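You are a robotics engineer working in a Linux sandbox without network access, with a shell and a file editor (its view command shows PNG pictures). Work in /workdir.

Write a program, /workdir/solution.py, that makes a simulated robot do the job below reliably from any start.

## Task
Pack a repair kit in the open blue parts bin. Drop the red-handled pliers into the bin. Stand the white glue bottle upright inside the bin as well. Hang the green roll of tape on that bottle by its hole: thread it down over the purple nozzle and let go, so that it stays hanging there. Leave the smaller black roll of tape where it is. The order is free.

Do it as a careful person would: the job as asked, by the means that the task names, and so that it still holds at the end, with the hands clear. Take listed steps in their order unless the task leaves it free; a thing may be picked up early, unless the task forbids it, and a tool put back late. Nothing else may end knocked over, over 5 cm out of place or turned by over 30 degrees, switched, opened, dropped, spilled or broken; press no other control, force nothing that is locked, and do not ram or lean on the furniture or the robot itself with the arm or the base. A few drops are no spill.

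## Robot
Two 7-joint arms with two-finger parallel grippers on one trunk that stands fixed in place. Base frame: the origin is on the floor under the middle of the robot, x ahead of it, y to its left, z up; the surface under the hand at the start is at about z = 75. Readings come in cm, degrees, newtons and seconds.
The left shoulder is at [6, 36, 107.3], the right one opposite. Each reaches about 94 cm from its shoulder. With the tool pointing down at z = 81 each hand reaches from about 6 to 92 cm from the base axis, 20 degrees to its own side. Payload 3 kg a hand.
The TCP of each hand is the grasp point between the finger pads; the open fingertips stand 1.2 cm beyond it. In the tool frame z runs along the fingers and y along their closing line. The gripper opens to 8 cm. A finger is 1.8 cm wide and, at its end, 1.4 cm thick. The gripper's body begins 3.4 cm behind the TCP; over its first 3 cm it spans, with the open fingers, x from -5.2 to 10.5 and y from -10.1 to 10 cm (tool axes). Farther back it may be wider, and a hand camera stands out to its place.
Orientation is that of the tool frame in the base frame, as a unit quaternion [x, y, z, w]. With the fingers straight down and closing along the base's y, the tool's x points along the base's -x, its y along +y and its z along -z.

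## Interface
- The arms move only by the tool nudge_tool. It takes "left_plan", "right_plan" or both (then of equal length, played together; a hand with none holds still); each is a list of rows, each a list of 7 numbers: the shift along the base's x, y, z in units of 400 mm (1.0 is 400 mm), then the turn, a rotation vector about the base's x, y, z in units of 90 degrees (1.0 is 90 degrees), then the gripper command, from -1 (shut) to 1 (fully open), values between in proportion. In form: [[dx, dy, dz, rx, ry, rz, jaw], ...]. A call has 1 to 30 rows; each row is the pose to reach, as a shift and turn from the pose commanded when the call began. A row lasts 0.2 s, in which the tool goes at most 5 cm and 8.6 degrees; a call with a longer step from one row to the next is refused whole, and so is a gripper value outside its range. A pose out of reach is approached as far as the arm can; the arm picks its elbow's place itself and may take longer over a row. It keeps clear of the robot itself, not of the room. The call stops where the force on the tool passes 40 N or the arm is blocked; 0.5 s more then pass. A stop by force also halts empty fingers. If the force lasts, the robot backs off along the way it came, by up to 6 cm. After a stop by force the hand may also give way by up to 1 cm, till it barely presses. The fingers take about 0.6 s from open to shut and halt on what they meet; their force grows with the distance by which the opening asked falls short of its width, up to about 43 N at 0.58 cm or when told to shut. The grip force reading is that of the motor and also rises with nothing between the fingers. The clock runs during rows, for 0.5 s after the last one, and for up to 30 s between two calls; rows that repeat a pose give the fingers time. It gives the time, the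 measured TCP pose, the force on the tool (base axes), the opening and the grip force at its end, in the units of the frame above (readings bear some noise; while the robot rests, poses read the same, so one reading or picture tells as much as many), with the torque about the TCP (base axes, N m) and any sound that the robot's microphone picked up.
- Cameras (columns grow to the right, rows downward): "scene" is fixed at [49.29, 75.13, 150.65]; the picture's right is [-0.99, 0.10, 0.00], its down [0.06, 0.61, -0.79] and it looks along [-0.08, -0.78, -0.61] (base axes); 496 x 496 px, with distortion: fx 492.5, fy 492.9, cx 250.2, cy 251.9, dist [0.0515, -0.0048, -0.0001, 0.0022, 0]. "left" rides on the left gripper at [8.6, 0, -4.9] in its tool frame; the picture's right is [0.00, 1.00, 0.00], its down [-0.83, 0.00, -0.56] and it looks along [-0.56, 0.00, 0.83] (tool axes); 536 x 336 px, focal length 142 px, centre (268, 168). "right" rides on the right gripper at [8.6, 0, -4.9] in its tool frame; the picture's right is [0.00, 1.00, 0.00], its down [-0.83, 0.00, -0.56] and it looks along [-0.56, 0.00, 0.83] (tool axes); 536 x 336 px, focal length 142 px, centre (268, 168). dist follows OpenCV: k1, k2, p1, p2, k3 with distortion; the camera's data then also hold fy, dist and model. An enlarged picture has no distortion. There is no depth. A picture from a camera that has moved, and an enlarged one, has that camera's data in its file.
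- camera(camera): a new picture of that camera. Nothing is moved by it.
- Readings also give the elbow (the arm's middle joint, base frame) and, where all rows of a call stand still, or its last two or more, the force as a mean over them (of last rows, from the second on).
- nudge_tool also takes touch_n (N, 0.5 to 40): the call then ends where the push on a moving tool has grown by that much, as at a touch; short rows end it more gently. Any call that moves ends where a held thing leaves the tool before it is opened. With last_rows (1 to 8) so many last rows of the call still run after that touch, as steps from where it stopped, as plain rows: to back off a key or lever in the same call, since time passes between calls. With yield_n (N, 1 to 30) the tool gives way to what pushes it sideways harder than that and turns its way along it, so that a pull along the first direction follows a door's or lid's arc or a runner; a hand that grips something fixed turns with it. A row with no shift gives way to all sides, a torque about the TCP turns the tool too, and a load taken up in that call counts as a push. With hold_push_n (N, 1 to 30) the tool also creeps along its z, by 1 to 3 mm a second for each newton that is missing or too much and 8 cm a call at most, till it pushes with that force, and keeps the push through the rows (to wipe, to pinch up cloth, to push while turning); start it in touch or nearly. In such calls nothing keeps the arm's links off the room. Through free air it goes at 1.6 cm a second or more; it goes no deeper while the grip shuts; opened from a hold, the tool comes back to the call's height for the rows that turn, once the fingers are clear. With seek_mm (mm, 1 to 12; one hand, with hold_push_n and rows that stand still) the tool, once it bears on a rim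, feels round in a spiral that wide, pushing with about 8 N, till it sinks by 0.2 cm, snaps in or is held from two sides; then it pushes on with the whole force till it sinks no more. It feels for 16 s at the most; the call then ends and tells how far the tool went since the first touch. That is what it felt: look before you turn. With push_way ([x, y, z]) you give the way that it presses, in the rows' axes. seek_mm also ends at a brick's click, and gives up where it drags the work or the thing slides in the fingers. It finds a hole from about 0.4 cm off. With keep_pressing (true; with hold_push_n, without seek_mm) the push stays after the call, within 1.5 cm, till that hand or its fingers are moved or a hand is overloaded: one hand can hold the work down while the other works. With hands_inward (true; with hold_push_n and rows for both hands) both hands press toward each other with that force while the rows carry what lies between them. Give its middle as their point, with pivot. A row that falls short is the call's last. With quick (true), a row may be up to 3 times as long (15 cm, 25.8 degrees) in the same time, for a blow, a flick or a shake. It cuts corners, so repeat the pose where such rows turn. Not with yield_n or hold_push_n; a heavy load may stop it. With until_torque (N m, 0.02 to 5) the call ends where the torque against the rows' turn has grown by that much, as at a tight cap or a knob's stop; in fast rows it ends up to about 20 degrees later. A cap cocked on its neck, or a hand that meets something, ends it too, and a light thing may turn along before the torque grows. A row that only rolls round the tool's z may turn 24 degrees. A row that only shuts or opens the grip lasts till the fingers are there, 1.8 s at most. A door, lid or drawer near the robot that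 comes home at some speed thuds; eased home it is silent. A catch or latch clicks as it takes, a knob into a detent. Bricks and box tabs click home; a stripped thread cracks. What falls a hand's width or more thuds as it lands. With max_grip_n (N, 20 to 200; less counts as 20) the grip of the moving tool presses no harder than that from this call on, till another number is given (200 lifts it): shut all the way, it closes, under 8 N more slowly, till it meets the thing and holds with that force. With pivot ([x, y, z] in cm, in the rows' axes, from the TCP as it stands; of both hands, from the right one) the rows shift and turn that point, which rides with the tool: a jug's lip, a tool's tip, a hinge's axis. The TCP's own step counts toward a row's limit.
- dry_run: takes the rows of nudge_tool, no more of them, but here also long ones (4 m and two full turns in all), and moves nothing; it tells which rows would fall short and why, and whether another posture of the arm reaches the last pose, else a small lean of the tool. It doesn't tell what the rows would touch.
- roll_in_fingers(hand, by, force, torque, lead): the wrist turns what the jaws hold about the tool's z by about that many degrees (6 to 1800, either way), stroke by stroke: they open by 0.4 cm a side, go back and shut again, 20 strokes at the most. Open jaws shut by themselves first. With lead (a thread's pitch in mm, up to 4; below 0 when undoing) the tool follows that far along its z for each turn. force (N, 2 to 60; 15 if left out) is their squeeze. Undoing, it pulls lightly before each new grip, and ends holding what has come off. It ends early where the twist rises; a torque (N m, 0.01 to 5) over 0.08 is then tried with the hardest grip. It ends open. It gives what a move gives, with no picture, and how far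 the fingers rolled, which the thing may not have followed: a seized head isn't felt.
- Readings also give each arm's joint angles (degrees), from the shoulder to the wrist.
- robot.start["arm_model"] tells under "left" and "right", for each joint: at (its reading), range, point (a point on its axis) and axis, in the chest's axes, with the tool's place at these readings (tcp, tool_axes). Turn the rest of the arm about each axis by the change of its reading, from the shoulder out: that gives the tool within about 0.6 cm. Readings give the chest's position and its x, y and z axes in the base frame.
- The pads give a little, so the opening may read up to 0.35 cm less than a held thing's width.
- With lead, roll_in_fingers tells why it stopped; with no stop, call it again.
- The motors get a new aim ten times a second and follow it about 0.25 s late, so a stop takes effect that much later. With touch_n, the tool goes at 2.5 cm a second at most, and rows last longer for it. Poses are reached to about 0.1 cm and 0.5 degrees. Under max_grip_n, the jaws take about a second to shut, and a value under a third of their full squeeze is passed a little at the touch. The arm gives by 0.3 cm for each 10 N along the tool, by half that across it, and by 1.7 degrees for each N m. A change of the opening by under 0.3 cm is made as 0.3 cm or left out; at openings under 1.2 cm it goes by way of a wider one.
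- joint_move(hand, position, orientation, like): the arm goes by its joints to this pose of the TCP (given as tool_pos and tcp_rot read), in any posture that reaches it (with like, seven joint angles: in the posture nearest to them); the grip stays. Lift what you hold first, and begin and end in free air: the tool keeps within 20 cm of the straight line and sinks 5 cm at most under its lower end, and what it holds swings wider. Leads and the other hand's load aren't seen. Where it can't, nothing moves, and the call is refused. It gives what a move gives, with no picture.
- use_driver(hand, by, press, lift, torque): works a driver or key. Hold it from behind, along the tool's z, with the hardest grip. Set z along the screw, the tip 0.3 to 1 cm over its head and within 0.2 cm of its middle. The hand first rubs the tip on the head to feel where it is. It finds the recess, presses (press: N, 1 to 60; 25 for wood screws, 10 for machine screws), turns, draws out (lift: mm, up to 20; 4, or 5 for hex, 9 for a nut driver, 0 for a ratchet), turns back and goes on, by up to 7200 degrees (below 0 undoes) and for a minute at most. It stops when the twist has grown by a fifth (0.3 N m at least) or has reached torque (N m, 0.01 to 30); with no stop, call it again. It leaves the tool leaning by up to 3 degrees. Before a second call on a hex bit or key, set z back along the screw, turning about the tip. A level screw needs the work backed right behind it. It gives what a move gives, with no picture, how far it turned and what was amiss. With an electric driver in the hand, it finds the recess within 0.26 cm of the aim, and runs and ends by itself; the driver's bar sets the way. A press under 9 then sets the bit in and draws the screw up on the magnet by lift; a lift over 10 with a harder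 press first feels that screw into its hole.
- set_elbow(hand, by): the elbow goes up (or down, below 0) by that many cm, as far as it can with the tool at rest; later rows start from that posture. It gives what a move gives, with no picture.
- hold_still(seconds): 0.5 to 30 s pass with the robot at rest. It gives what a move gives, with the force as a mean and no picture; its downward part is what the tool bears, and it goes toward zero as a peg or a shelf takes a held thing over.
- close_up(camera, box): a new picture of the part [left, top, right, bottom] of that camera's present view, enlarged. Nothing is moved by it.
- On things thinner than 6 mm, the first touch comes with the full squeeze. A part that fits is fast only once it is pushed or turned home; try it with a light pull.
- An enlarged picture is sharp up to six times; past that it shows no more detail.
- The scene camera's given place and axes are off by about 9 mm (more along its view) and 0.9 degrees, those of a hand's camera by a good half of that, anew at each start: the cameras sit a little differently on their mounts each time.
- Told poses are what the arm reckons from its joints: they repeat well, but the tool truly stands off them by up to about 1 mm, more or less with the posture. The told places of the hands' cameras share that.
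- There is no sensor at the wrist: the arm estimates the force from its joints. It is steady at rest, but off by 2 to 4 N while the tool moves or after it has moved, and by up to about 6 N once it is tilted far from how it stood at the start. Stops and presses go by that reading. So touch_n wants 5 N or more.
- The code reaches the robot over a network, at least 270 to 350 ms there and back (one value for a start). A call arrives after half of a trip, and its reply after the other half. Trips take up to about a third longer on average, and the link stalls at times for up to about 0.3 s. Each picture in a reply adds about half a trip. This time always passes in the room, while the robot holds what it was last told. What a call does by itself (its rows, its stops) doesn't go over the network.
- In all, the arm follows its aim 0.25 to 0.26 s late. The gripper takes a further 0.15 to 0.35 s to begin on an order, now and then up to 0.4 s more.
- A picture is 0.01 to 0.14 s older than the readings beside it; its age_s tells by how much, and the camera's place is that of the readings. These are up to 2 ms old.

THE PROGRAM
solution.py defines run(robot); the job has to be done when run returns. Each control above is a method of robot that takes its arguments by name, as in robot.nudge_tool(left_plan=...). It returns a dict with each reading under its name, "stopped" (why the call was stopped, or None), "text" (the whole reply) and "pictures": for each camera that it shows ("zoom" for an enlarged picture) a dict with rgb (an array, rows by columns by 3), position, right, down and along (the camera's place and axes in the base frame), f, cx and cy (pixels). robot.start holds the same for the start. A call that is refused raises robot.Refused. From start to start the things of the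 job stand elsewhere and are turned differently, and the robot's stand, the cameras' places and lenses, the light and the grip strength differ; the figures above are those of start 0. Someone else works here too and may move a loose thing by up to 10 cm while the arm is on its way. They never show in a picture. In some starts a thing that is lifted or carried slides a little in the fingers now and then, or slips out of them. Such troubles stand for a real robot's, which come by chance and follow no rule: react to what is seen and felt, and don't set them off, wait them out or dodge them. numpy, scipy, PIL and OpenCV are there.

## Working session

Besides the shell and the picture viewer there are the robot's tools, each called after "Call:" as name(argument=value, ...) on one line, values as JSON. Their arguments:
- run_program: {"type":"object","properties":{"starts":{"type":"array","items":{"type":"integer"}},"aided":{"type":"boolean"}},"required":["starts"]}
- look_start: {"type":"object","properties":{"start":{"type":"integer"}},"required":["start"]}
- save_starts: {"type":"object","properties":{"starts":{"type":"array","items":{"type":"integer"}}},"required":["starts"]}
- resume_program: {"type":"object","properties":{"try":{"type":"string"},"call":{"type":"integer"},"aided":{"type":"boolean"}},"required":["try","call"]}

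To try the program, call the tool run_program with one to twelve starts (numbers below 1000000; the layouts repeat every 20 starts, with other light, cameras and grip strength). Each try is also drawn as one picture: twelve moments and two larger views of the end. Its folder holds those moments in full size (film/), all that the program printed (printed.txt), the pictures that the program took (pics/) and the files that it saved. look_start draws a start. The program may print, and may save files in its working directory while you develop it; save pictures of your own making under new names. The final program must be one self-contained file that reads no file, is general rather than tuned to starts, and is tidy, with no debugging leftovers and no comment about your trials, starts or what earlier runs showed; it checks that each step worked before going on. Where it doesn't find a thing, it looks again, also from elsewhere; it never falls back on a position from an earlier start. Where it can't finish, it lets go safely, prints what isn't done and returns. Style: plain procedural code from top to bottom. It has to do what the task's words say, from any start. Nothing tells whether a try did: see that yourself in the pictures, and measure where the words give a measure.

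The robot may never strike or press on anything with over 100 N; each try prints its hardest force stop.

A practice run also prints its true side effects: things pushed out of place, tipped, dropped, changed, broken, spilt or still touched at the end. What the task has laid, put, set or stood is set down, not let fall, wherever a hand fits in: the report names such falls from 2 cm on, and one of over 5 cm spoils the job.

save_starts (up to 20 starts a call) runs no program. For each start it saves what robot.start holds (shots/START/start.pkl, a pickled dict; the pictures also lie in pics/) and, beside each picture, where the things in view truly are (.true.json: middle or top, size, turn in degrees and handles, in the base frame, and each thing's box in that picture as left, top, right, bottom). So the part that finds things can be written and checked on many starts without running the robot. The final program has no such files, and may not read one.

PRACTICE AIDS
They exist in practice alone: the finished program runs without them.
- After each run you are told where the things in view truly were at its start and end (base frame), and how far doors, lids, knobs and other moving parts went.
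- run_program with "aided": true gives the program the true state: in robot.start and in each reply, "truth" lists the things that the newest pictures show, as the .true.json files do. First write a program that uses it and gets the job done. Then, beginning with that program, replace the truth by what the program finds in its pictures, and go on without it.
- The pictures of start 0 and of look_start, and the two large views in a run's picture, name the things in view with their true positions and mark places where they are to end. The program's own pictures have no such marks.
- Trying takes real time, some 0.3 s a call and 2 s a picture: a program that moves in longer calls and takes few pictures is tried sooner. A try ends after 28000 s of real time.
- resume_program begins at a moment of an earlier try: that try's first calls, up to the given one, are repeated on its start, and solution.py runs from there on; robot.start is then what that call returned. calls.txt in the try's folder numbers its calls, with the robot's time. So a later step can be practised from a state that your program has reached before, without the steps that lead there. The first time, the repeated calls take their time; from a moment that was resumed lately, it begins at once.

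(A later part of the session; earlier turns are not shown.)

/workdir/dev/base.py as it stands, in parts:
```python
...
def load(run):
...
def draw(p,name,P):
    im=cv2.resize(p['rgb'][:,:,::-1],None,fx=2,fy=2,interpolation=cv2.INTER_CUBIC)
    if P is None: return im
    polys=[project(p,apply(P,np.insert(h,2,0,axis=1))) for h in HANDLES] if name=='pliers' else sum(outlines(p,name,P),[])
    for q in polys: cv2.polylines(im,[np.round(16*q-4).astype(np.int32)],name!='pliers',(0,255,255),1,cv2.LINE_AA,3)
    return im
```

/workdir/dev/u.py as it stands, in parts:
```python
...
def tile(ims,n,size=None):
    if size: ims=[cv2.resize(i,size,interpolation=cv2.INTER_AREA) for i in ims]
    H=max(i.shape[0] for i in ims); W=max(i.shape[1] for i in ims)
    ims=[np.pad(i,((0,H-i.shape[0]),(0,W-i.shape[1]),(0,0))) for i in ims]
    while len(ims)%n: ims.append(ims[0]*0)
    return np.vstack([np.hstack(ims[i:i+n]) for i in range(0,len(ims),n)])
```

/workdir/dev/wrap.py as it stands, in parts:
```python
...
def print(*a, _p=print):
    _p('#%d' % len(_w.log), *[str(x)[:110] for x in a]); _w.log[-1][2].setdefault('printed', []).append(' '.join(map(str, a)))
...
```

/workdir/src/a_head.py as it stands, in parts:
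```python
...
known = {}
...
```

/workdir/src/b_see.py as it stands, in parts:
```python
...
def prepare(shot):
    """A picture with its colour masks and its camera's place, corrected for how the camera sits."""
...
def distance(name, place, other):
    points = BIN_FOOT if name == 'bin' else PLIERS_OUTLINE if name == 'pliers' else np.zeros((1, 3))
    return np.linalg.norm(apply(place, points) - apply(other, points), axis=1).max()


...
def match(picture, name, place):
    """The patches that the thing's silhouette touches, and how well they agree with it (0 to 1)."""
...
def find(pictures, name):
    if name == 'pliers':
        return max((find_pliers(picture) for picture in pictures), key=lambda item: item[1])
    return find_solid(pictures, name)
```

Call:
run_program(starts=[10,11,12,13,14,15,16,17,18,19], aided=true)

```text
start 10: the program ran to its end; ended at 194 s after 118 calls; force stops 0; side effects: none; picture: runs/013_start10/film.png
truly, at the start (base frame, cm): pliers middle [74.9, -31.6, 75.6], turned -90.0 degrees; parts bin top [37.6, 4.8, 75.4], turned -98.0 degrees; glue bottle middle [31.3, -25.6, 83.7], turned 70.0 degrees; insulating tape middle [45.4, -29.6, 75.9], turned 51.0 degrees; brake knob middle [56.6, -37.6, 90.9], turned to -0.0 degrees (shut -120.0, open 120.0); steering rate knob middle [57.8, -35.7, 91.9], turned to -0.0 degrees (shut -120.0, open 120.0); steering trim knob middle [58.9, -33.8, 92.9], turned to -0.0 degrees (shut -120.0, open 120.0); throttle rate knob middle [59.4, -36.7, 91.9], turned to -0.0 degrees (shut -120.0, open 120.0); throttle trim knob middle [60.6, -34.7, 92.9], turned to -0.0 degrees (shut -120.0, open 120.0); parts bin middle [37.6, 4.8, 81.2], turned -98.0 degrees; steering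 wheel middle [64.6, -32.5, 90.2], turned to -0.0 degrees (shut 0.0, open 35.0); transmitter middle [60.5, -33.0, 84.6], turned -121.0 degrees; throttle trigger middle [61.9, -30.6, 87.1], turned to 0.0 degrees (shut 0.0, open 22.0); bind loop middle [57.6, -16.2, 78.3]; throttle lead middle [59.7, -15.5, 77.5]; green label pack middle [53.5, 13.0, 75.8], turned -90.0 degrees
truly, at the end (base frame, cm): pliers middle [37.4, 3.6, 76.0], turned 131.0 degrees; parts bin top [37.6, 4.8, 75.4], turned -97.0 degrees; glue bottle middle [43.0, 1.6, 84.1], turned 10.0 degrees; insulating tape middle [43.0, 1.7, 88.4], turned -6.0 degrees; parts bin middle [37.6, 4.8, 81.2], turned -97.0 degrees; bind loop middle [57.6, -16.2, 78.3]; green label pack middle [53.5, 13.0, 75.8], turned -90.0 degrees; throttle lead middle [59.7, -15.5, 77.5]; pliers handle middle [36.5, 7.3, 76.0], turned to -0.0 degrees (shut 0.0, open 19.0); speed controller middle [62.5, -10.4, 75.6], turned -93.0 degrees; gold label pack middle [59.0, 13.0, 75.8], turned -90.0 degrees; red motor wire middle [64.1, -10.9, 76.5]; receiver middle [54.1, -16.7, 75.7], turned -78.0 degrees; controller power lead middle [64.5, -12.0, 76.2]; black motor wire middle [65.6, -10.7, 75.7]; switch lead middle [62.2, -14.3, 75.5]
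truly, parts that move: brake knob turns from -120 (shut) to 120 (open) degrees: -0 at the start, -0 to -0 on the way, -0 at the end; steering rate knob turns from -120 (shut) to 120 (open) degrees: -0 at the start, -0 to -0 on the way, -0 at the end; steering trim knob turns from -120 (shut) to 120 (open) degrees: -0 at the start, -0 to -0 on the way, -0 at the end; throttle rate knob turns from -120 (shut) to 120 (open) degrees: -0 at the start, -0 to -0 on the way, -0 at the end; throttle trim knob turns from -120 (shut) to 120 (open) degrees: -0 at the start, -0 to -0 on the way, -0 at the end; steering wheel turns from 0 (shut) to 35 (open) degrees: -0 at the start, -0 to -0 on the way, -0 at the end; throttle trigger turns from 0 (shut) to 22 (open) degrees: 0 at the start, 0 to 0 on the way, 0 at the end; load test key slides from 0 (shut) to 2 (open) mm: -0 at the start, -0 to -0 on the way, -0 at the end
#39 Setback: the pliers slipped in the fingers

start 11: the program ran to its end; ended at 271 s after 155 calls; force stops 0; side effects: none; picture: runs/013_start11/film.png
truly, at the start (base frame, cm): pliers middle [79.9, -26.6, 75.6], turned -90.0 degrees; parts bin top [42.9, 30.1, 75.4], turned 171.0 degrees; glue bottle middle [50.7, -1.2, 83.7], turned -141.0 degrees; insulating tape middle [40.4, -23.0, 75.9], turned -81.0 degrees; steering wheel middle [69.6, -27.5, 90.2], turned to -0.0 degrees (shut 0.0, open 35.0); throttle trigger middle [66.9, -25.7, 87.1], turned to 0.0 degrees (shut 0.0, open 22.0); transmitter middle [65.5, -28.1, 84.6], turned -121.0 degrees; green pack lead middle [58.5, 27.5, 75.3]; green pack plug middle [58.8, 33.0, 75.3], turned 4.0 degrees; parts bin middle [42.9, 30.1, 81.2], turned 171.0 degrees;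 gold pack lead middle [64.0, 27.5, 75.3]; gold pack plug middle [64.3, 33.0, 75.3], turned 4.0 degrees; charger start key middle [76.9, 37.3, 80.0], slid to -0.0 (shut 0.0, open 0.2); green label pack middle [58.5, 18.0, 75.8], turned -90.0 degrees; gold label pack middle [64.0, 18.0, 75.8], turned -90.0 degrees; charge current dial middle [76.9, 41.8, 80.6], turned to -0.0 degrees (shut -60.0, open 60.0)
truly, at the end (base frame, cm): pliers middle [41.3, 32.3, 76.0], turned 12.0 degrees; parts bin top [42.9, 30.1, 75.4], turned 171.0 degrees; glue bottle middle [45.0, 24.2, 84.1], turned -111.0 degrees; insulating tape middle [45.1, 24.3, 88.4], turned 166.0 degrees; parts bin middle [42.9, 30.1, 81.2], turned 171.0 degrees; green label pack middle [58.5, 18.0, 75.8], turned -90.0 degrees; green pack lead middle [58.5, 27.5, 75.3]; pliers handle middle [44.9, 31.4, 76.0], turned to -0.0 degrees (shut 0.0, open 19.0); gold label pack middle [64.0, 18.0, 75.8], turned -90.0 degrees; gold pack lead middle [64.0, 27.5, 75.3]; green pack plug middle [58.8, 33.0, 75.3], turned 4.0 degrees; gold pack plug middle [64.3, 33.0, 75.3], turned 4.0 degrees; load test key middle [75.7, 22.5, 77.8], slid to -0.0 (shut 0.0, open 0.2); pack checker middle [78.0, 22.5, 76.5], turned -90.0 degrees; charger start key middle [76.9, 37.3, 80.0], slid to -0.0 (shut 0.0, open 0.2); charge current dial middle [76.9, 41.8, 80.6], turned to -0.0 degrees (shut -60.0, open 60.0)
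truly, parts that move: steering wheel turns from 0 (shut) to 35 (open) degrees: -0 at the start, -0 to -0 on the way, -0 at the end; throttle trigger turns from 0 (shut) to 22 (open) degrees: 0 at the start, 0 to 0 on the way, 0 at the end; charger start key slides from 0 (shut) to 2 (open) mm: -0 at the start, -0 to -0 on the way, -0 at the end; charge current dial turns from -60 (shut) to 60 (open) degrees: -0 at the start, -0 to -0 on the way, -0 at the end; pliers handle turns from 0 (shut) to 19 (open) degrees: -0 at the start, -0 to -0 on the way, -0 at the end; top amber parts case right latch turns from 0 (shut) to 90 (open) degrees: -0 at the start, -0 to -0 on the way, -0 at the end; card flap turns from -15 (shut) to 120 (open) degrees: -0 at the start, -0 to -0 on the way, -0 at the end; middle amber parts case right latch turns from 0 (shut) to 90 (open) degrees: -0 at the start, -0 to -0 on the way, -0 at the end
#98 Setback: the tape slipped in the fingers

start 12: the program ran to its end; ended at 195 s after 120 calls; force stops 0; side effects: none; picture: runs/013_start12/film.png
truly, at the start (base frame, cm): pliers middle [79.9, -26.6, 75.6], turned -90.0 degrees; parts bin top [37.2, 12.7, 75.4], turned 159.0 degrees; glue bottle middle [51.4, -10.2, 83.7], turned -87.0 degrees; insulating tape middle [43.7, -20.4, 75.9], turned 71.0 degrees; steering wheel middle [69.6, -27.5, 90.2], turned to -0.0 degrees (shut 0.0, open 35.0); throttle trigger middle [66.9, -25.6, 87.1], turned to 0.0 degrees (shut 0.0, open 22.0); transmitter middle [65.5, -28.0, 84.6], turned -121.0 degrees; gold label pack middle [64.0, 18.0, 75.8], turned -90.0 degrees; green label pack middle [58.5, 18.0, 75.8], turned -90.0 degrees; load test key middle [75.7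, 22.5, 77.8], slid to -0.0 (shut 0.0, open 0.2); gold pack lead middle [63.9, 27.5, 75.3]; shock absorber middle [96.5, 22.8, 98.0], turned 5.0 degrees; micro servo middle [97.1, 15.9, 97.9], turned -91.0 degrees; green pack lead middle [58.4, 27.5, 75.3]; shock absorber middle [97.2, 21.0, 98.0], turned -2.0 degrees; 34 mm spur gear middle [97.0, 10.2, 97.7], turned -89.0 degrees
truly, at the end (base frame, cm): pliers middle [36.1, 15.8, 76.0], turned -5.0 degrees; parts bin top [37.2, 12.7, 75.4], turned 159.0 degrees; glue bottle middle [37.6, 7.3, 84.1], turned -136.0 degrees; insulating tape middle [37.6, 7.4, 88.4], turned 51.0 degrees; parts bin middle [37.2, 12.7, 81.2], turned 159.0 degrees; pliers handle middle [39.3, 13.8, 76.0], turned to -0.0 degrees (shut 0.0, open 19.0); green label pack middle [58.5, 18.0, 75.8], turned -90.0 degrees; gold label pack middle [64.0, 18.0, 75.8], turned -90.0 degrees; bind loop middle [62.6, -11.2, 78.3]; green pack lead middle [58.4, 27.5, 75.3]; bind plug middle [60.8, -11.3, 76.7], turned -78.0 degrees; receiver middle [59.1, -11.7, 75.7], turned -78.0 degrees; throttle lead middle [64.7, -10.5, 77.5]; speed controller middle [67.5, -5.4, 75.6], turned -93.0 degrees; gold pack lead middle [63.9, 27.5, 75.3]; red motor wire middle [69.1, -5.9, 76.5]
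truly, parts that move: steering wheel turns from 0 (shut) to 35 (open) degrees: -0 at the start, -0 to -0 on the way, -0 at the end; throttle trigger turns from 0 (shut) to 22 (open) degrees: 0 at the start, 0 to 0 on the way, 0 at the end; load test key slides from 0 (shut) to 2 (open) mm: -0 at the start, -0 to -0 on the way, -0 at the end; top amber parts case right latch turns from 0 (shut) to 90 (open) degrees: -0 at the start, -0 to -0 on the way, -0 at the end; card flap turns from -15 (shut) to 120 (open) degrees: -0 at the start, -0 to -0 on the way, -0 at the end; middle amber parts case right latch turns from 0 (shut) to 90 (open) degrees: -0 at the start, -0 to -0 on the way, -0 at the end; top amber parts case lid turns from 0 (shut) to 115 (open) degrees: -0 at the start, -0 to -0 on the way, -0 at the end; bottom amber parts case right latch turns from 0 (shut) to 90 (open) degrees: -0 at the start, -0 to -0 on the way, -0 at the end

start 13: the program ran to its end; ended at 291 s after 167 calls; force stops 0; side effects: none; picture: runs/013_start13/film.png
truly, at the start (base frame, cm): pliers middle [84.9, -21.6, 75.6], turned -90.0 degrees; glue bottle middle [34.9, -22.3, 83.7], turned 50.0 degrees; insulating tape middle [48.6, -23.9, 75.9], turned 116.0 degrees; brake knob middle [66.6, -27.6, 90.9], turned to -0.0 degrees (shut -120.0, open 120.0); steering rate knob middle [67.7, -25.7, 91.9], turned to -0.0 degrees (shut -120.0, open 120.0); steering trim knob middle [68.9, -23.8, 92.9], turned to -0.0 degrees (shut -120.0, open 120.0); throttle trim knob middle [70.6, -24.8, 92.9], turned to -0.0 degrees (shut -120.0, open 120.0); insulating tape roll middle [45.5, -42.8, 77.1], turned -90.0 degrees; green label pack middle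 [63.5, 23.0, 75.8], turned -90.0 degrees; gold label pack middle [69.0, 23.0, 75.8], turned -90.0 degrees; load test key middle [80.7, 27.5, 77.8], slid to -0.0 (shut 0.0, open 0.2); transmitter middle [70.5, -23.1, 84.6], turned -121.0 degrees; green pack lead middle [63.5, 32.5, 75.3]; gold pack lead middle [69.0, 32.5, 75.3]; parts bin middle [44.1, 11.8, 81.2], turned 113.0 degrees; steering wheel middle [74.6, -22.5, 90.2], turned to -0.0 degrees (shut 0.0, open 35.0)
truly, at the end (base frame, cm): pliers middle [45.5, 15.7, 76.0], turned -64.0 degrees; parts bin top [44.1, 11.8, 75.4], turned 113.0 degrees; glue bottle middle [40.0, 8.6, 84.1], turned -18.0 degrees; insulating tape middle [40.0, 8.8, 88.4], turned 54.0 degrees; parts bin middle [44.1, 11.8, 81.2], turned 113.0 degrees; pliers handle middle [45.4, 11.9, 76.0], turned to -0.0 degrees (shut 0.0, open 19.0); receiver middle [64.1, -6.7, 75.7], turned -78.0 degrees; green label pack middle [63.5, 23.0, 75.8], turned -90.0 degrees; throttle lead middle [69.7, -5.5, 77.5]; steering servo middle [65.3, -10.6, 75.7], turned -68.0 degrees; servo lead middle [67.7, -8.4, 76.1]; steering trim knob middle [68.9, -23.8, 92.9], turned to -0.0 degrees (shut -120.0, open 120.0); speed controller middle [72.5, -0.4, 75.6], turned -93.0 degrees; gold label pack middle [69.0, 23.0, 75.8], turned -90.0 degrees; switch box middle [70.8, -6.9, 75.4], turned -74.0 degrees; switch lead middle [72.2, -4.4, 75.5]
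truly, parts that move: brake knob turns from -120 (shut) to 120 (open) degrees: -0 at the start, -0 to -0 on the way, -0 at the end; steering rate knob turns from -120 (shut) to 120 (open) degrees: -0 at the start, -0 to -0 on the way, -0 at the end; steering trim knob turns from -120 (shut) to 120 (open) degrees: -0 at the start, -0 to -0 on the way, -0 at the end; throttle trim knob turns from -120 (shut) to 120 (open) degrees: -0 at the start, -0 to -0 on the way, -0 at the end; load test key slides from 0 (shut) to 2 (open) mm: -0 at the start, -0 to -0 on the way, -0 at the end; steering wheel turns from 0 (shut) to 35 (open) degrees: -0 at the start, -0 to -0 on the way, -0 at the end; throttle trigger turns from 0 (shut) to 22 (open) degrees: 0 at the start, 0 to 0 on the way, 0 at the end; top amber parts case right latch turns from 0 (shut) to 90 (open) degrees: -0 at the start, -0 to -0 on the way, -0 at the end
#38 Setback: the pliers slipped in the fingers
#62 Setback: the pliers slipped in the fingers
#87 Setback: the pliers slipped in the fingers

start 14: the program ran to its end; ended at 285 s after 205 calls; force stops 0; side effects: glue tipped; glue was dropped, not set down; picture: runs/013_start14/film.png
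truly, at the start (base frame, cm): pliers middle [84.9, -21.6, 75.6], turned -90.0 degrees; parts bin top [46.1, 20.9, 75.4], turned 82.0 degrees; glue bottle middle [56.7, 1.4, 83.7], turned 19.0 degrees; insulating tape middle [54.3, -15.4, 75.9], turned -38.0 degrees; steering trim knob middle [68.9, -23.8, 92.9], turned to -0.0 degrees (shut -120.0, open 120.0); throttle trim knob middle [70.6, -24.8, 92.9], turned to -0.0 degrees (shut -120.0, open 120.0); brake knob middle [66.6, -27.6, 90.9], turned to -0.0 degrees (shut -120.0, open 120.0); throttle rate knob middle [69.4, -26.7, 91.9], turned to -0.0 degrees (shut -120.0, open 120.0); parts bin middle [46.1, 20.9, 81.2], turned 82.0 degrees; steering wheel middle [74.6, -22.5, 90.2], turned to -0.0 degrees (shut 0.0, open 35.0); throttle trigger middle [71.9, -20.7, 87.1], turned to 0.0 degrees (shut 0.0, open 22.0); transmitter middle [70.5, -23.1, 84.6], turned -121.0 degrees; green label pack middle [63.5, 23.0, 75.8], turned -90.0 degrees; green pack lead middle [63.5, 32.5, 75.3]; gold label pack middle [69.0, 23.0, 75.8], turned -90.0 degrees; gold pack lead middle [69.0, 32.5, 75.3]
truly, at the end (base frame, cm): pliers middle [43.4, 18.9, 76.0], turned 77.0 degrees; parts bin top [45.6, 20.9, 75.4], turned 82.0 degrees; glue bottle middle [43.6, 17.4, 78.6], turned -98.0 degrees; insulating tape middle [54.3, -15.4, 75.9], turned -38.0 degrees; parts bin middle [45.6, 20.9, 81.2], turned 82.0 degrees; pliers handle middle [45.8, 21.7, 76.0], turned to -0.0 degrees (shut 0.0, open 19.0); green label pack middle [63.5, 23.0, 75.8], turned -90.0 degrees; gold label pack middle [69.0, 23.0, 75.8], turned -90.0 degrees; green pack lead middle [63.5, 32.5, 75.3]; gold pack lead middle [69.0, 32.5, 75.3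]; green pack plug middle [63.8, 38.0, 75.3], turned 4.0 degrees; speed controller middle [72.5, -0.4, 75.6], turned -93.0 degrees; load test key middle [80.7, 27.5, 77.8], slid to -0.0 (shut 0.0, open 0.2); throttle lead middle [69.7, -5.5, 77.5]; receiver middle [64.1, -6.7, 75.7], turned -78.0 degrees; red motor wire middle [74.1, -1.0, 76.5]
truly, parts that move: steering trim knob turns from -120 (shut) to 120 (open) degrees: -0 at the start, -0 to -0 on the way, -0 at the end; throttle trim knob turns from -120 (shut) to 120 (open) degrees: -0 at the start, -0 to -0 on the way, -0 at the end; brake knob turns from -120 (shut) to 120 (open) degrees: -0 at the start, -0 to -0 on the way, -0 at the end; throttle rate knob turns from -120 (shut) to 120 (open) degrees: -0 at the start, -0 to -0 on the way, -0 at the end; steering wheel turns from 0 (shut) to 35 (open) degrees: -0 at the start, -0 to -0 on the way, -0 at the end; throttle trigger turns from 0 (shut) to 22 (open) degrees: 0 at the start, 0 to 0 on the way, 0 at the end; top amber parts case right latch turns from 0 (shut) to 90 (open) degrees: -0 at the start, -0 to -0 on the way, -0 at the end; middle amber parts case right latch turns from 0 (shut) to 90 (open) degrees: -0 at the start, -0 to -0 on the way, -0 at the end
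#72 Setback: the bottle slipped in the fingers
#91 Setback: there is no free way to it
#102 Setback: there is no free way to it
#113 Setback: there is no free way to it
#124 Setback: there is no free way to it
#135 Setback: there is no free way to it
#146 Setback: there is no free way to it
#157 Setback: there is no free way to it
#168 Setback: there is no free way to it
#179 Setback: there is no free way to it
#190 Setback: there is no free way to it
#201 Setback: there is no free way to it
#206 Not done: the bottle does not stand in the bin
#206 Not done: the tape does not hang on the bottle

start 15: the program ran to its end; ended at 212 s after 120 calls; force stops 0; side effects: none; picture: runs/013_start15/film.png
truly, at the start (base frame, cm): pliers middle [84.9, -31.6, 75.6], turned -90.0 degrees; parts bin top [47.0, 8.4, 75.4], turned -41.0 degrees; glue bottle middle [51.4, -40.5, 83.7], turned 120.0 degrees; insulating tape middle [36.4, -42.1, 75.9], turned -139.0 degrees; parts bin middle [47.0, 8.4, 81.2], turned -41.0 degrees; bind loop middle [67.6, -16.2, 78.3]; green label pack middle [63.5, 13.0, 75.8], turned -90.0 degrees; throttle lead middle [69.7, -15.5, 77.5]; receiver middle [64.1, -16.7, 75.7], turned -78.0 degrees; speed controller middle [72.5, -10.4, 75.6], turned -93.0 degrees; red motor wire middle [74.1, -10.9, 76.5]; gold label pack middle [69.0, 13.0, 75.8], turned -90.0 degrees; servo lead middle [67.7, -18.4, 76.1]; controller power lead middle [74.5, -12.0, 76.2]; steering servo middle [65.3, -20.5, 75.7], turned -68.0 degrees; steering wheel middle [74.6, -32.5, 90.2], turned to -0.0 degrees (shut 0.0, open 35.0)
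truly, at the end (base frame, cm): pliers middle [46.8, 11.3, 76.0], turned -41.0 degrees; parts bin top [47.0, 8.4, 75.4], turned -41.0 degrees; glue bottle middle [45.2, 2.5, 84.1], turned -139.0 degrees; insulating tape middle [45.3, 2.6, 88.4], turned -180.0 degrees; parts bin middle [47.0, 8.4, 81.2], turned -41.0 degrees; pliers handle middle [48.3, 7.8, 76.0], turned to -0.0 degrees (shut 0.0, open 19.0); green label pack middle [63.5, 13.0, 75.8], turned -90.0 degrees; bind loop middle [67.6, -16.2, 78.3]; gold label pack middle [69.0, 13.0, 75.8], turned -90.0 degrees; throttle lead middle [69.7, -15.5, 77.5]; receiver middle [64.1, -16.7, 75.7], turned -78.0 degrees; speed controller middle [72.5, -10.4, 75.6], turned -93.0 degrees; red motor wire middle [74.1, -10.9, 76.5]; servo lead middle [67.7, -18.4, 76.1]; steering servo middle [65.3, -20.5, 75.7], turned -68.0 degrees; controller power lead middle [74.5, -12.0, 76.2]
truly, parts that move: steering wheel turns from 0 (shut) to 35 (open) degrees: -0 at the start, -0 to -0 on the way, -0 at the end; throttle trigger turns from 0 (shut) to 22 (open) degrees: 0 at the start, 0 to 0 on the way, 0 at the end; card flap turns from -15 (shut) to 120 (open) degrees: -0 at the start, -0 to -0 on the way, -0 at the end; top amber parts case right latch turns from 0 (shut) to 90 (open) degrees: -0 at the start, -0 to -0 on the way, -0 at the end; middle amber parts case right latch turns from 0 (shut) to 90 (open) degrees: -0 at the start, -0 to -0 on the way, -0 at the end; pliers handle turns from 0 (shut) to 19 (open) degrees: -0 at the start, -0 to -0 on the way, -0 at the end; steering trim knob turns from -120 (shut) to 120 (open) degrees: -0 at the start, -0 to -0 on the way, -0 at the end; throttle trim knob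 turns from -120 (shut) to 120 (open) degrees: -0 at the start, -0 to -0 on the way, -0 at the end

start 16: the program ran to its end; ended at 206 s after 121 calls; force stops 0; side effects: none; picture: runs/013_start16/film.png
truly, at the start (base frame, cm): pliers middle [84.9, -31.6, 75.6], turned -90.0 degrees; parts bin top [46.2, 4.5, 75.4], turned -166.0 degrees; glue bottle middle [42.2, -21.3, 83.7], turned -62.0 degrees; insulating tape middle [45.2, -32.2, 75.9], turned 83.0 degrees; parts bin middle [46.2, 4.5, 81.2], turned -166.0 degrees; throttle trim knob middle [70.6, -34.7, 92.9], turned to -0.0 degrees (shut -120.0, open 120.0); insulating tape roll middle [34.8, -44.0, 77.1], turned -90.0 degrees; transmitter middle [70.5, -33.0, 84.6], turned -121.0 degrees; steering wheel middle [74.6, -32.5, 90.2], turned to -0.0 degrees (shut 0.0, open 35.0); green label pack middle [63.5, 13.0, 75.8], turned -90.0 degrees; green pack lead middle [63.4, 22.5, 75.3]; gold label pack middle [69.0, 13.0, 75.8], turned -90.0 degrees
truly, at the end (base frame, cm): pliers middle [43.5, 7.9, 76.0], turned -2.0 degrees; parts bin top [46.2, 4.5, 75.4], turned -165.0 degrees; glue bottle middle [48.0, -0.1, 84.1], turned 38.0 degrees; insulating tape middle [48.1, -0.1, 88.4], turned 46.0 degrees; parts bin middle [46.2, 4.5, 81.2], turned -165.0 degrees; pliers handle middle [46.8, 6.1, 76.0], turned to -0.0 degrees (shut 0.0, open 19.0); throttle lead middle [69.7, -15.5, 77.5]; receiver middle [64.1, -16.7, 75.7], turned -78.0 degrees; green label pack middle [63.5, 13.0, 75.8], turned -90.0 degrees; servo lead middle [67.7, -18.4, 76.1]; speed controller middle [72.5, -10.4, 75.6], turned -93.0 degrees; red motor wire middle [74.1, -10.9, 76.5];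 steering servo middle [65.3, -20.5, 75.7], turned -68.0 degrees; switch lead middle [72.2, -14.3, 75.5]; controller power lead middle [74.5, -12.0, 76.2]; switch box middle [70.8, -16.9, 75.4], turned -74.0 degrees
truly, parts that move: throttle trim knob turns from -120 (shut) to 120 (open) degrees: -0 at the start, -0 to -0 on the way, -0 at the end; steering wheel turns from 0 (shut) to 35 (open) degrees: -0 at the start, -0 to -0 on the way, -0 at the end; throttle trigger turns from 0 (shut) to 22 (open) degrees: 0 at the start, 0 to 0 on the way, 0 at the end; card flap turns from -15 (shut) to 120 (open) degrees: -0 at the start, -0 to -0 on the way, -0 at the end; top amber parts case right latch turns from 0 (shut) to 90 (open) degrees: -0 at the start, -0 to -0 on the way, -0 at the end; middle amber parts case right latch turns from 0 (shut) to 90 (open) degrees: -0 at the start, -0 to -0 on the way, -0 at the end; pliers handle turns from 0 (shut) to 19 (open) degrees: -0 at the start, -0 to -0 on the way, -0 at the end; steering trim knob turns from -120 (shut) to 120 (open) degrees: -0 at the start, -0 to -0 on the way, -0 at the end

start 17: the program ran to its end; ended at 284 s after 176 calls; force stops 0; side effects: none; picture: runs/013_start17/film.png
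truly, at the start (base frame, cm): pliers middle [79.9, -21.6, 75.6], turned -90.0 degrees; parts bin top [44.6, -3.0, 75.4], turned 165.0 degrees; glue bottle middle [49.0, -26.0, 83.7], turned -76.0 degrees; insulating tape middle [33.2, -36.7, 75.9], turned -3.0 degrees; steering trim knob middle [63.9, -23.8, 92.9], turned to -0.0 degrees (shut -120.0, open 120.0); parts bin middle [44.6, -3.0, 81.2], turned 165.0 degrees; steering wheel middle [69.6, -22.5, 90.2], turned to -0.0 degrees (shut 0.0, open 35.0); throttle trigger middle [66.9, -20.7, 87.1], turned to 0.0 degrees (shut 0.0, open 22.0); insulating tape roll middle [40.5, -45.4, 77.1], turned -90.0 degrees; bind loop middle [62.6, -6.2, 78.3]; transmitter middle [65.5, -23.1, 84.6], turned -121.0 degrees; bind plug middle [60.8, -6.4, 76.7], turned -78.0 degrees; throttle lead middle [64.7, -5.5, 77.5]; receiver middle [59.1, -6.7, 75.7], turned -78.0 degrees; servo lead middle [62.7, -8.4, 76.1]; steering servo middle [60.3, -10.6, 75.7], turned -68.0 degrees
truly, at the end (base frame, cm): pliers middle [43.4, 0.0, 76.0], turned 9.0 degrees; parts bin top [44.6, -3.0, 75.4], turned 165.0 degrees; glue bottle middle [46.2, -8.5, 84.1], turned -107.0 degrees; insulating tape middle [46.2, -8.4, 88.4], turned -28.0 degrees; steering trim knob middle [63.9, -23.8, 92.9], turned to -0.0 degrees (shut -120.0, open 120.0); throttle trigger middle [66.9, -20.7, 87.1], turned to 0.0 degrees (shut 0.0, open 22.0); steering wheel middle [69.6, -22.5, 90.2], turned to -0.0 degrees (shut 0.0, open 35.0); transmitter middle [65.5, -23.1, 84.6], turned -121.0 degrees; parts bin middle [44.6, -3.0, 81.2], turned 165.0 degrees; bind loop middle [62.6, -6.2, 78.3]; bind plug middle [60.8, -6.4, 76.7], turned -78.0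 degrees; steering servo middle [60.3, -10.6, 75.7], turned -68.0 degrees; throttle lead middle [64.7, -5.5, 77.5]; receiver middle [59.1, -6.7, 75.7], turned -78.0 degrees; servo lead middle [62.7, -8.4, 76.1]; pliers handle middle [47.0, -1.1, 76.0], turned to -0.0 degrees (shut 0.0, open 19.0)
truly, parts that move: steering trim knob turns from -120 (shut) to 120 (open) degrees: -0 at the start, -0 to -0 on the way, -0 at the end; steering wheel turns from 0 (shut) to 35 (open) degrees: -0 at the start, -0 to -0 on the way, -0 at the end; throttle trigger turns from 0 (shut) to 22 (open) degrees: 0 at the start, 0 to 0 on the way, 0 at the end; top amber parts case right latch turns from 0 (shut) to 90 (open) degrees: -0 at the start, -0 to -0 on the way, -0 at the end; middle amber parts case right latch turns from 0 (shut) to 90 (open) degrees: -0 at the start, -0 to -0 on the way, -0 at the end; top amber parts case lid turns from 0 (shut) to 115 (open) degrees: -0 at the start, -0 to -0 on the way, -0 at the end; upper clear parts case left latch turns from 0 (shut) to 90 (open) degrees: -0 at the start, -0 to -0 on the way, -0 at the end; pliers handle turns from 0 (shut) to 19 (open) degrees: -0 at the start, -0 to -0 on the way, -0 at the end
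#36 Setback: the pliers slipped in the fingers
#120 Setback: the tape slipped in the fingers

start 18: the program ran to its end; ended at 254 s after 149 calls; force stops 0; side effects: none; picture: runs/013_start18/film.png
truly, at the start (base frame, cm): pliers middle [84.9, -21.6, 75.6], turned -90.0 degrees; parts bin top [50.6, 1.7, 75.4], turned -171.0 degrees; glue bottle middle [38.2, -18.1, 83.7], turned -5.0 degrees; insulating tape middle [38.9, -26.5, 75.9], turned -18.0 degrees; brake knob middle [66.6, -27.6, 90.9], turned to -0.0 degrees (shut -120.0, open 120.0); steering rate knob middle [67.7, -25.7, 91.9], turned to -0.0 degrees (shut -120.0, open 120.0); throttle rate knob middle [69.4, -26.7, 91.9], turned to -0.0 degrees (shut -120.0, open 120.0); steering trim knob middle [68.9, -23.8, 92.9], turned to -0.0 degrees (shut -120.0, open 120.0); gold label pack middle [69.0, 23.0, 75.8], turned -90.0 degrees; bind loop middle [67.6, -6.2, 78.3]; green label pack middle [63.5, 23.0, 75.8], turned -90.0 degrees; parts bin middle [50.6, 1.7, 81.2], turned -171.0 degrees; red motor wire middle [74.1, -1.0, 76.5]; insulating tape roll middle [45.5, -45.0, 77.1], turned -90.0 degrees; throttle lead middle [69.7, -5.5, 77.5]; speed controller middle [72.5, -0.4, 75.6], turned -93.0 degrees
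truly, at the end (base frame, cm): pliers middle [47.0, 5.0, 76.0], turned 15.0 degrees; parts bin top [50.6, 1.7, 75.4], turned -171.0 degrees; glue bottle middle [52.4, -2.6, 84.1], turned 81.0 degrees; insulating tape middle [52.5, -2.6, 88.4], turned -80.0 degrees; steering trim knob middle [68.9, -23.8, 92.9], turned to -0.0 degrees (shut -120.0, open 120.0); throttle trim knob middle [70.6, -24.8, 92.9], turned to -0.0 degrees (shut -120.0, open 120.0); steering rate knob middle [67.7, -25.7, 91.9], turned to -0.0 degrees (shut -120.0, open 120.0); throttle rate knob middle [69.4, -26.7, 91.9], turned to -0.0 degrees (shut -120.0, open 120.0); throttle trigger middle [71.9, -20.7, 87.1], turned to 0.0 degrees (shut 0.0, open 22.0); brake knob middle [66.6, -27.6, 90.9], turned to -0.0 degrees (shut -120.0, open 120.0); steering wheel middle [74.6, -22.5, 90.2], turned to -0.0 degrees (shut 0.0, open 35.0); parts bin middle [50.6, 1.7, 81.2], turned -171.0 degrees; bind loop middle [67.6, -6.2, 78.3]; transmitter middle [70.5, -23.1, 84.6], turned -121.0 degrees; throttle lead middle [69.7, -5.5, 77.5]; receiver middle [64.1, -6.7, 75.7], turned -78.0 degrees
truly, parts that move: brake knob turns from -120 (shut) to 120 (open) degrees: -0 at the start, -0 to -0 on the way, -0 at the end; steering rate knob turns from -120 (shut) to 120 (open) degrees: -0 at the start, -0 to -0 on the way, -0 at the end; throttle rate knob turns from -120 (shut) to 120 (open) degrees: -0 at the start, -0 to -0 on the way, -0 at the end; steering trim knob turns from -120 (shut) to 120 (open) degrees: -0 at the start, -0 to -0 on the way, -0 at the end; throttle trim knob turns from -120 (shut) to 120 (open) degrees: -0 at the start, -0 to -0 on the way, -0 at the end; steering wheel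 turns from 0 (shut) to 35 (open) degrees: -0 at the start, -0 to -0 on the way, -0 at the end; throttle trigger turns from 0 (shut) to 22 (open) degrees: 0 at the start, 0 to 0 on the way, 0 at the end; top amber parts case right latch turns from 0 (shut) to 90 (open) degrees: -0 at the start, -0 to -0 on the way, -0 at the end
#33 Setback: the arm fell short of its aim

start 19: the program ran to its end; ended at 208 s after 120 calls; force stops 0; side effects: none; picture: runs/013_start19/film.png
truly, at the start (base frame, cm): pliers middle [84.9, -31.6, 75.6], turned -90.0 degrees; parts bin top [48.0, 8.5, 75.4], turned 11.0 degrees; glue bottle middle [35.8, -11.0, 83.7], turned -81.0 degrees; insulating tape middle [46.4, -26.0, 75.9], turned 87.0 degrees; steering wheel middle [74.6, -32.5, 90.2], turned to -0.0 degrees (shut 0.0, open 35.0); throttle trigger middle [71.9, -30.6, 87.1], turned to 0.0 degrees (shut 0.0, open 22.0); transmitter middle [70.5, -33.0, 84.6], turned -121.0 degrees; green label pack middle [63.5, 13.0, 75.8], turned -90.0 degrees; gold label pack middle [69.0, 13.0, 75.8], turned -90.0 degrees; green pack lead middle [63.4, 22.5, 75.3]; gold pack lead middle [68.9, 22.5, 75.3]; load test key middle [80.7, 17.5, 77.8], slid to -0.0 (shut 0.0, open 0.2); parts bin middle [48.0, 8.5, 81.2], turned 11.0 degrees; green pack plug middle [63.8, 28.0, 75.3], turned 4.0 degrees; gold pack plug middle [69.3, 28.0, 75.3], turned 4.0 degrees; insulating tape roll middle [45.5, -33.1, 77.1], turned -90.0 degrees
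truly, at the end (base frame, cm): pliers middle [49.7, 5.5, 76.0], turned -171.0 degrees; parts bin top [48.0, 8.5, 75.4], turned 11.0 degrees; glue bottle middle [45.4, 13.4, 84.1], turned -111.0 degrees; insulating tape middle [45.5, 13.5, 88.4], turned 6.0 degrees; parts bin middle [48.0, 8.5, 81.2], turned 11.0 degrees; pliers handle middle [46.1, 6.7, 76.0], turned to -0.0 degrees (shut 0.0, open 19.0); green label pack middle [63.5, 13.0, 75.8], turned -90.0 degrees; gold label pack middle [69.0, 13.0, 75.8], turned -90.0 degrees; green pack lead middle [63.4, 22.5, 75.3]; gold pack lead middle [68.9, 22.5, 75.3]; green pack plug middle [63.8, 28.0, 75.3], turned 4.0 degrees; gold pack plug middle [69.3, 28.0, 75.3], turned 4.0 degrees; load test key middle [80.7, 17.5, 77.8], slid to -0.0 (shut 0.0, open 0.2); bind loop middle [67.6, -16.2, 78.3]; speed controller middle [72.5, -10.4, 75.6], turned -93.0 degrees; throttle lead middle [69.7, -15.5, 77.5]
truly, parts that move: steering wheel turns from 0 (shut) to 35 (open) degrees: -0 at the start, -0 to -0 on the way, -0 at the end; throttle trigger turns from 0 (shut) to 22 (open) degrees: 0 at the start, 0 to 0 on the way, 0 at the end; load test key slides from 0 (shut) to 2 (open) mm: -0 at the start, -0 to -0 on the way, -0 at the end; card flap turns from -15 (shut) to 120 (open) degrees: -0 at the start, -0 to -0 on the way, -0 at the end; top amber parts case right latch turns from 0 (shut) to 90 (open) degrees: -0 at the start, -0 to -0 on the way, -0 at the end; middle amber parts case right latch turns from 0 (shut) to 90 (open) degrees: -0 at the start, -0 to -0 on the way, -0 at the end; pliers handle turns from 0 (shut) to 19 (open) degrees: -0 at the start, -0 to -0 on the way, -0 at the end; steering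 trim knob turns from -120 (shut) to 120 (open) degrees: -0 at the start, -0 to -0 on the way, -0 at the end
```

```bash
cd /workdir && python3 dev/sh.py 013_start14 55 92 | cut -c1-200; python3 dev/sh.py 013_start18 20 45 | cut -c1-200
```

```text
55 nud pick_u/come_n/travel  t108 [ 56.7   1.3 105. ] [61  0  0] w7.99 Fz-0
56 nud pick_u/come_n/go  t110 [56.7  1.4 95.5] [61  0  0] w7.99 Fz1
58 nud pick_u/go  t112 [56.7  1.4 95.4] [61  0  0] w7.99 Fz1 bottle=[56.76, 1.47, 88.9]t0
59 nud pick_u/go  t115 [56.8  1.5 89.5] [61  0  0] w7.99 Fz2
60 nud pick_u/set_ja  t117 [56.7  1.6 89.5] [62  0  0] w2.89 Fz1
61 nud pick_u/back_o/go  t119 [56.7  1.3 95.5] [61  0  0] w2.89 Fz-4 bottle=[56.76, 1.47, 88.9]t0 held=[0.06, -0.09, 0.65]
62 dry delive/stand_/come_n  T:bottle[56.7  1.2 89.7] y18 t1
63 nud delive/stand_/come_n  t123 [ 54.2  12.4 106. ] [111   1   0] w2.86 Fz-2
64 cam delive/stand_/come_n  T:bottle[54.2 12.2 99.5] y67 t1
65 nud delive/stand_/come_n  t126 [ 46.3  20.4 105.1] [112   0   0] w2.86 Fz-2
66 cam delive/stand_/come_n  T:bottle[46.4 20.3 98.1] y67 t0
67 nud delive/stand_/come_n  t132 [ 54.7  19.7 104.9] [-9  0  0] w2.86 Fz-3
68 cam delive/stand_/come_n  T:bottle[49.3 21.1 84.3] y-66 t28
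69 dry delive/stand_/come_n  bin=[46.15, 20.92, 75.0]t0 T:bottle[43.6 17.4 78.6] y-98 t89 T:bin[45.6 20.9 81.2] y82 t0
70 nud delive/stand_/come_n  t135 [ 54.8  19.7 104.9] [-9  0  0] w0.00 Fz-0 STOP ng left the tool; the commanded pose is now the measured one
71 nud delive/stand_/come_n  t136 [ 54.8  19.7 104.9] [-9  0  0] w0.00 Fz-0 PRINT ['Setback: the bottle slipped in the fingers']
72 nud inspec/locate/look_c  t138 [ 44.2  21.3 105. ] [-9 15  0] w7.99 Fz0
74 nud inspec/locate/look_c  t141 [ 52.4  18.5 104.9] [-19  15   0] w7.99 Fz0
76 clo inspec/pliers/close_  bin=[45.75, 20.71, 75.0]t0
77 nud pick_u/locate/look_c  t144 [ 55.    2.1 105. ] [-19  15   0] w7.99 Fz-2
80 nud pick_u/locate/look_c  t148 [ 43.6  17.8 105. ] [-19  15   0] w7.99 Fz0
83 nud pick_u/locate/travel  t151 [ 42.   8. 108.] [0 0 0] w7.99 Fz-1
85 nud pick_u/locate/look_c  t154 [ 36.4  19.4 105. ] [ 0 15  0] w7.99 Fz0
88 nud pick_u/locate/look_c  t157 [ 45.7  18.3 105. ] [ 0 15  0] w7.99 Fz0
90 clo pick_u/locate/look_c  PRINT ['Setback: there is no free way to it']
91 nud inspec/locate/look_c  t160 [ 43.9  20.8 104.9] [ 0 15  0] w7.99 Fz-2 bottle=[38.4, 18.09, 78.88]t90
20 nud pick_u/locate/look_c  t44 [ 86.6 -23.  104.9] [-180   15    0] w2.58 Fz2
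23 nud pick_u/locate/look_c  t47 [ 77.8 -21.9 105. ] [170  15   0] w2.58 Fz1
26 dry pick_u/come_n/first_  pliers=[80.75, -21.23, 75.6]t0
27 nud pick_u/come_n/travel  t53 [ 80.2 -28.2 105. ] [45  7  0] w2.58 Fz0
28 nud pick_u/come_n/travel  t58 [ 82.5 -34.1 105.1] [-73   0   0] w2.58 Fz2
29 nud pick_u/come_n/go  t61 [ 82.8 -27.8  79.8] [-73  42   8] w2.58 Fz2
30 clo pick_u/come_n/confir  T:pliers[ 84.7 -27.6  75.6] y-137 t0
31 nud pick_u/come_n/back_o  t65 [ 82.6 -34.1 104.9] [-73   0   0] w2.58 Fz1
32 nud pick_u/come_n/locate  t68 [ 83.2 -31.9 105. ] [-22   3   0] w2.58 Fz1 PRINT ['Setback: the arm fell short of its aim']
33 nud inspec/locate/look_c  t72 [ 48.8   2.5 105. ] [-22  15   0] w7.97 Fz0
35 nud inspec/locate/look_c  t74 [ 57.1  -1.  105. ] [-22  15   0] w7.97 Fz1
37 clo inspec/pliers/close_  bin=[50.6, 1.67, 75.0]t0
38 nud pick_u/locate/look_c  t79 [ 71.7 -12.  105. ] [78 15  0] w2.62 Fz0
39 nud pick_u/locate/look_c  t83 [ 86.3 -23.2 105.1] [178  15   0] w2.62 Fz0
42 nud pick_u/locate/look_c  t86 [ 76.5 -27.  105. ] [169  15   0] w2.62 Fz0
45 dry pick_u/come_n/first_  pliers=[82.36, -24.35, 75.6]t0 SHORT row 10, 11, 12, 13, 14 (row 10: the arm is stretched; short by 0.5 cm and 16.0 degrees; another posture of the arm reach
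```

View /workdir/runs/013_start14/film.png

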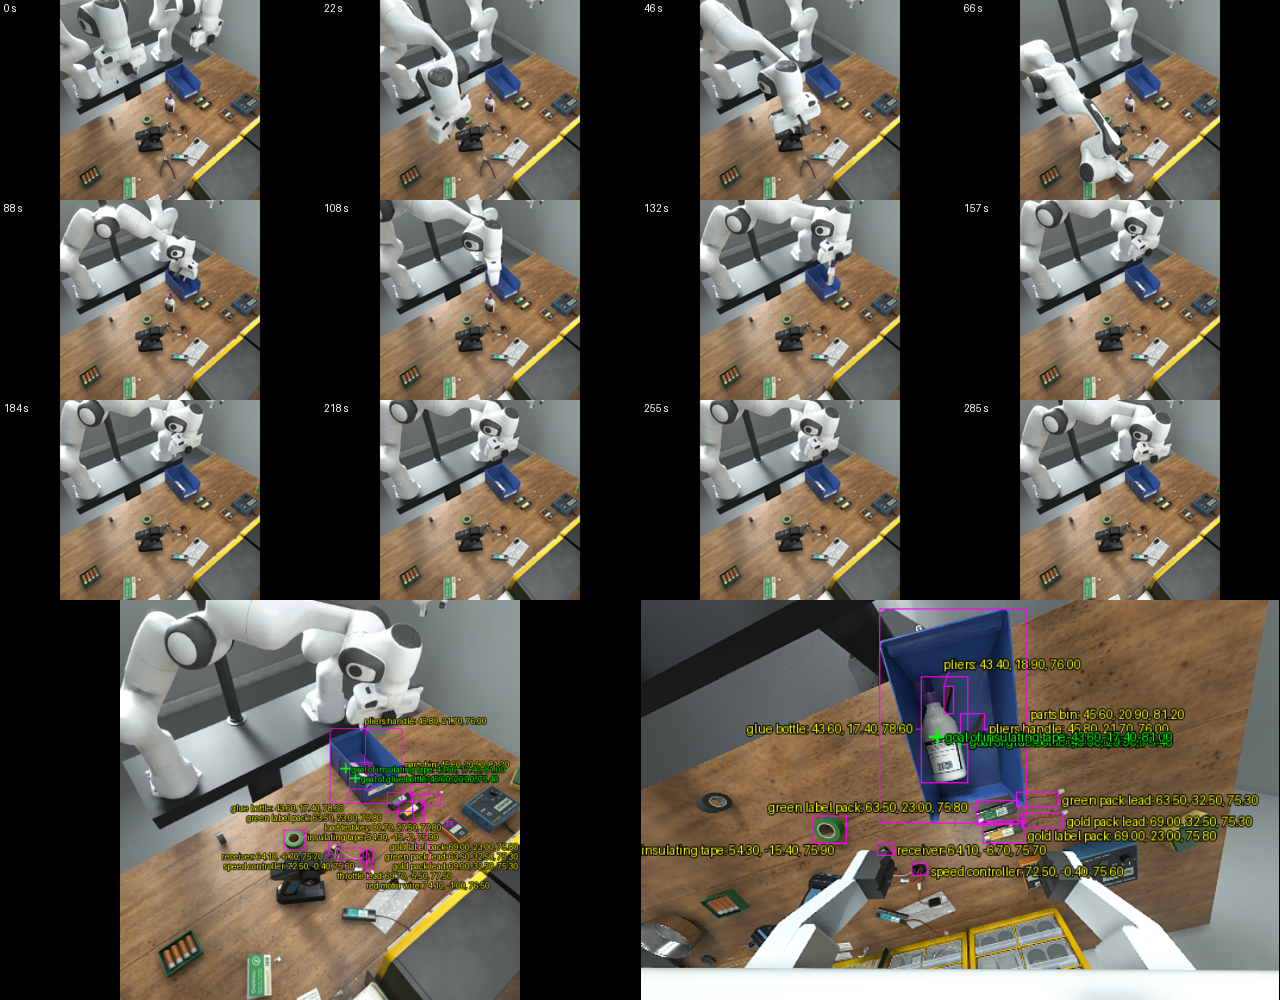

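```bash
cd /workdir && cat dev/base.py | head -40; python3 - <<'E'
import pickle,glob
for run in sorted(glob.glob('runs/013_*'))+sorted(glob.glob('runs/009_*')):
    L=pickle.load(open(run+'/log.pkl','rb'))
    out=[]
    for i,(n,kw,r) in enumerate(L):
        w=r.get('who',[])
        if 'confirm' in w:
            nxt=L[i+1][2].get('who',[])
            out.append('%d:%s%s'%(i,[x for x in w if x in('pick_up','drop_pliers','stand_bottle','hang_tape')][0][:4],'-FAIL' if 'come_near' in nxt else ''))
    print(run[5:],' '.join(out))
E
```

```text
import sys,pickle,time,glob,os,numpy as np
for f in sorted(glob.glob('/workdir/src/[a-z]_*.py')): exec(compile(open(f).read(),f,'exec'))
sys.path.insert(0,'/workdir/dev'); from u import tile
np.set_printoptions(precision=2,suppress=True,linewidth=170)
def load(run):
    L=pickle.load(open(glob.glob(f'/workdir/runs/{run}')[0]+'/log.pkl','rb')); S={}; T={}; out={}
    known['mount']=np.eye(4)
    for i,(n,kw,r) in enumerate(L):
        S.update({k:v for k,v in r.items() if k not in('pictures','truth')})
        for t in r.get('truth') or []:
            if t['name'] not in T or ('centre' in t) or 'centre' not in T[t['name']]: T[t['name']]=t
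        if n in('camera','close_up'): out[i]=(list(r['pictures'].values())[0],dict(S),dict(T))
    W=[prepare(o[0]) for o in out.values() if o[0]['f']<142.5][:6 if run.startswith('005') else len(SURVEY)]
    calibrate(W)
    return W,out
def setup(run,extra=(15,)):
    W,O=load(run)
    for n in ('bin','bottle','tape'): known[n]=find_solid(W,n)[0]
    map_bench(W+[prepare(O[i][0]) for i in extra])
    return W,O
def hmap(D):
    H=np.where(D==0,CELLS[...,2]-75,0).max(2)
    im=cv2.applyColorMap((H*9.4).astype(np.uint8),cv2.COLORMAP_TURBO); im[H==0]=255
    im=cv2.resize(im[::-1,::-1],None,fx=4,fy=4,interpolation=cv2.INTER_NEAREST)
    im[::40]=128; im[:,::40]=128
    return im
def draw(p,name,P):
    im=cv2.resize(p['rgb'][:,:,::-1],None,fx=2,fy=2,interpolation=cv2.INTER_CUBIC)
    if P is None: return im
    polys=[project(p,apply(P,np.insert(h,2,0,axis=1))) for h in HANDLES] if name=='pliers' else sum(outlines(p,name,P),[])
    for q in polys: cv2.polylines(im,[np.round(16*q-4).astype(np.int32)],name!='pliers',(0,255,255),1,cv2.LINE_AA,3)
    return im
013_start10 28:pick 36:drop 53:pick 60:stan 88:pick 95:hang
013_start11 28:pick 36:drop 55:pick 62:stan 90:pick 125:pick 132:hang
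013_start12 28:pick 36:drop 55:pick 62:stan 90:pick 97:hang
013_start13 30:pick 54:pick 76:pick 83:drop 102:pick 109:stan 137:pick 144:hang
013_start14 30:pick 38:drop 57:pick 64:stan-FAIL
013_start15 29:pick 36:drop 55:pick 62:stan 90:pick 97:hang
013_start16 29:pick 37:drop 56:pick 63:stan 91:pick 98:hang
013_start17 28:pick 50:pick 58:drop 77:pick 84:stan 112:pick 146:pick 153:hang
013_start18 30:pick-FAIL 57:pick 65:drop 84:pick 91:stan 119:pick 126:hang
013_start19 29:pick 36:drop 55:pick 62:stan 90:pick 97:hang
009_start2 29:pick 36:drop 55:pick 62:stan 90:pick 123:pick 130:hang
009_start3 28:pick-FAIL 39:pick 47:drop 66:pick 73:stan 101:pick 108:hang
009_start5 28:pick 49:pick 57:drop 76:pick 98:pick 105:stan-FAIL 112:stan 140:pick 182:pick 190:hang
009_start7 28:pick 36:drop 55:pick 62:stan-FAIL 69:stan 97:pick 104:hang
```

```bash
cd /workdir && cat > /tmp/t.py <<'E'
exec(open('dev/base.py').read())
ims=[]
for run,i in (('013_start14',64),('009_start5',105),('009_start7',62),('013_start10',60),('013_start11',62),('013_start12',62),('013_start13',109),('013_start15',62),('013_start16',63),('013_start17',84),('013_start18',91),('013_start19',62),('013_start14',38),('013_start13',83),('013_start17',58)):
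    L=pickle.load(open(f'runs/{run}/log.pkl','rb')); r=L[i][2]
    known.clear(); known.update(r['known'])
    p=prepare(r['pictures']['right']); b=known['bin']
    pl,s=find([p],'bin')
    print(run,i,'match %.2f'%match(p,'bin',b)[1],'find %.2f'%s,'dist %.1f'%distance('bin',pl,b))
    if len(ims)<4: ims.append(draw(p,'bin',b))
cv2.imwrite('/tmp/a.png',tile(ims,2,(750,470)))
E
python3 /tmp/t.py
```

```text
013_start14 64 match 0.66 find 0.77 dist 40.9
009_start5 105 match 0.77 find 0.74 dist 1.2
009_start7 62 match 0.51 find 0.52 dist 2.4
013_start10 60 match 0.98 find 0.99 dist 0.2
013_start11 62 match 0.81 find 0.77 dist 2.4
013_start12 62 match 0.99 find 0.99 dist 0.0
013_start13 109 match 0.98 find 0.98 dist 0.1
013_start15 62 match 0.77 find 0.80 dist 27.8
013_start16 63 match 0.83 find 0.83 dist 0.1
013_start17 84 match 0.98 find 0.97 dist 0.5
013_start18 91 match 0.96 find 0.94 dist 1.3
013_start19 62 match 0.84 find 0.83 dist 0.6
013_start14 38 match 0.79 find 0.80 dist 0.2
013_start13 83 match 0.97 find 0.98 dist 0.2
013_start17 58 match 0.98 find 0.99 dist 0.2
```

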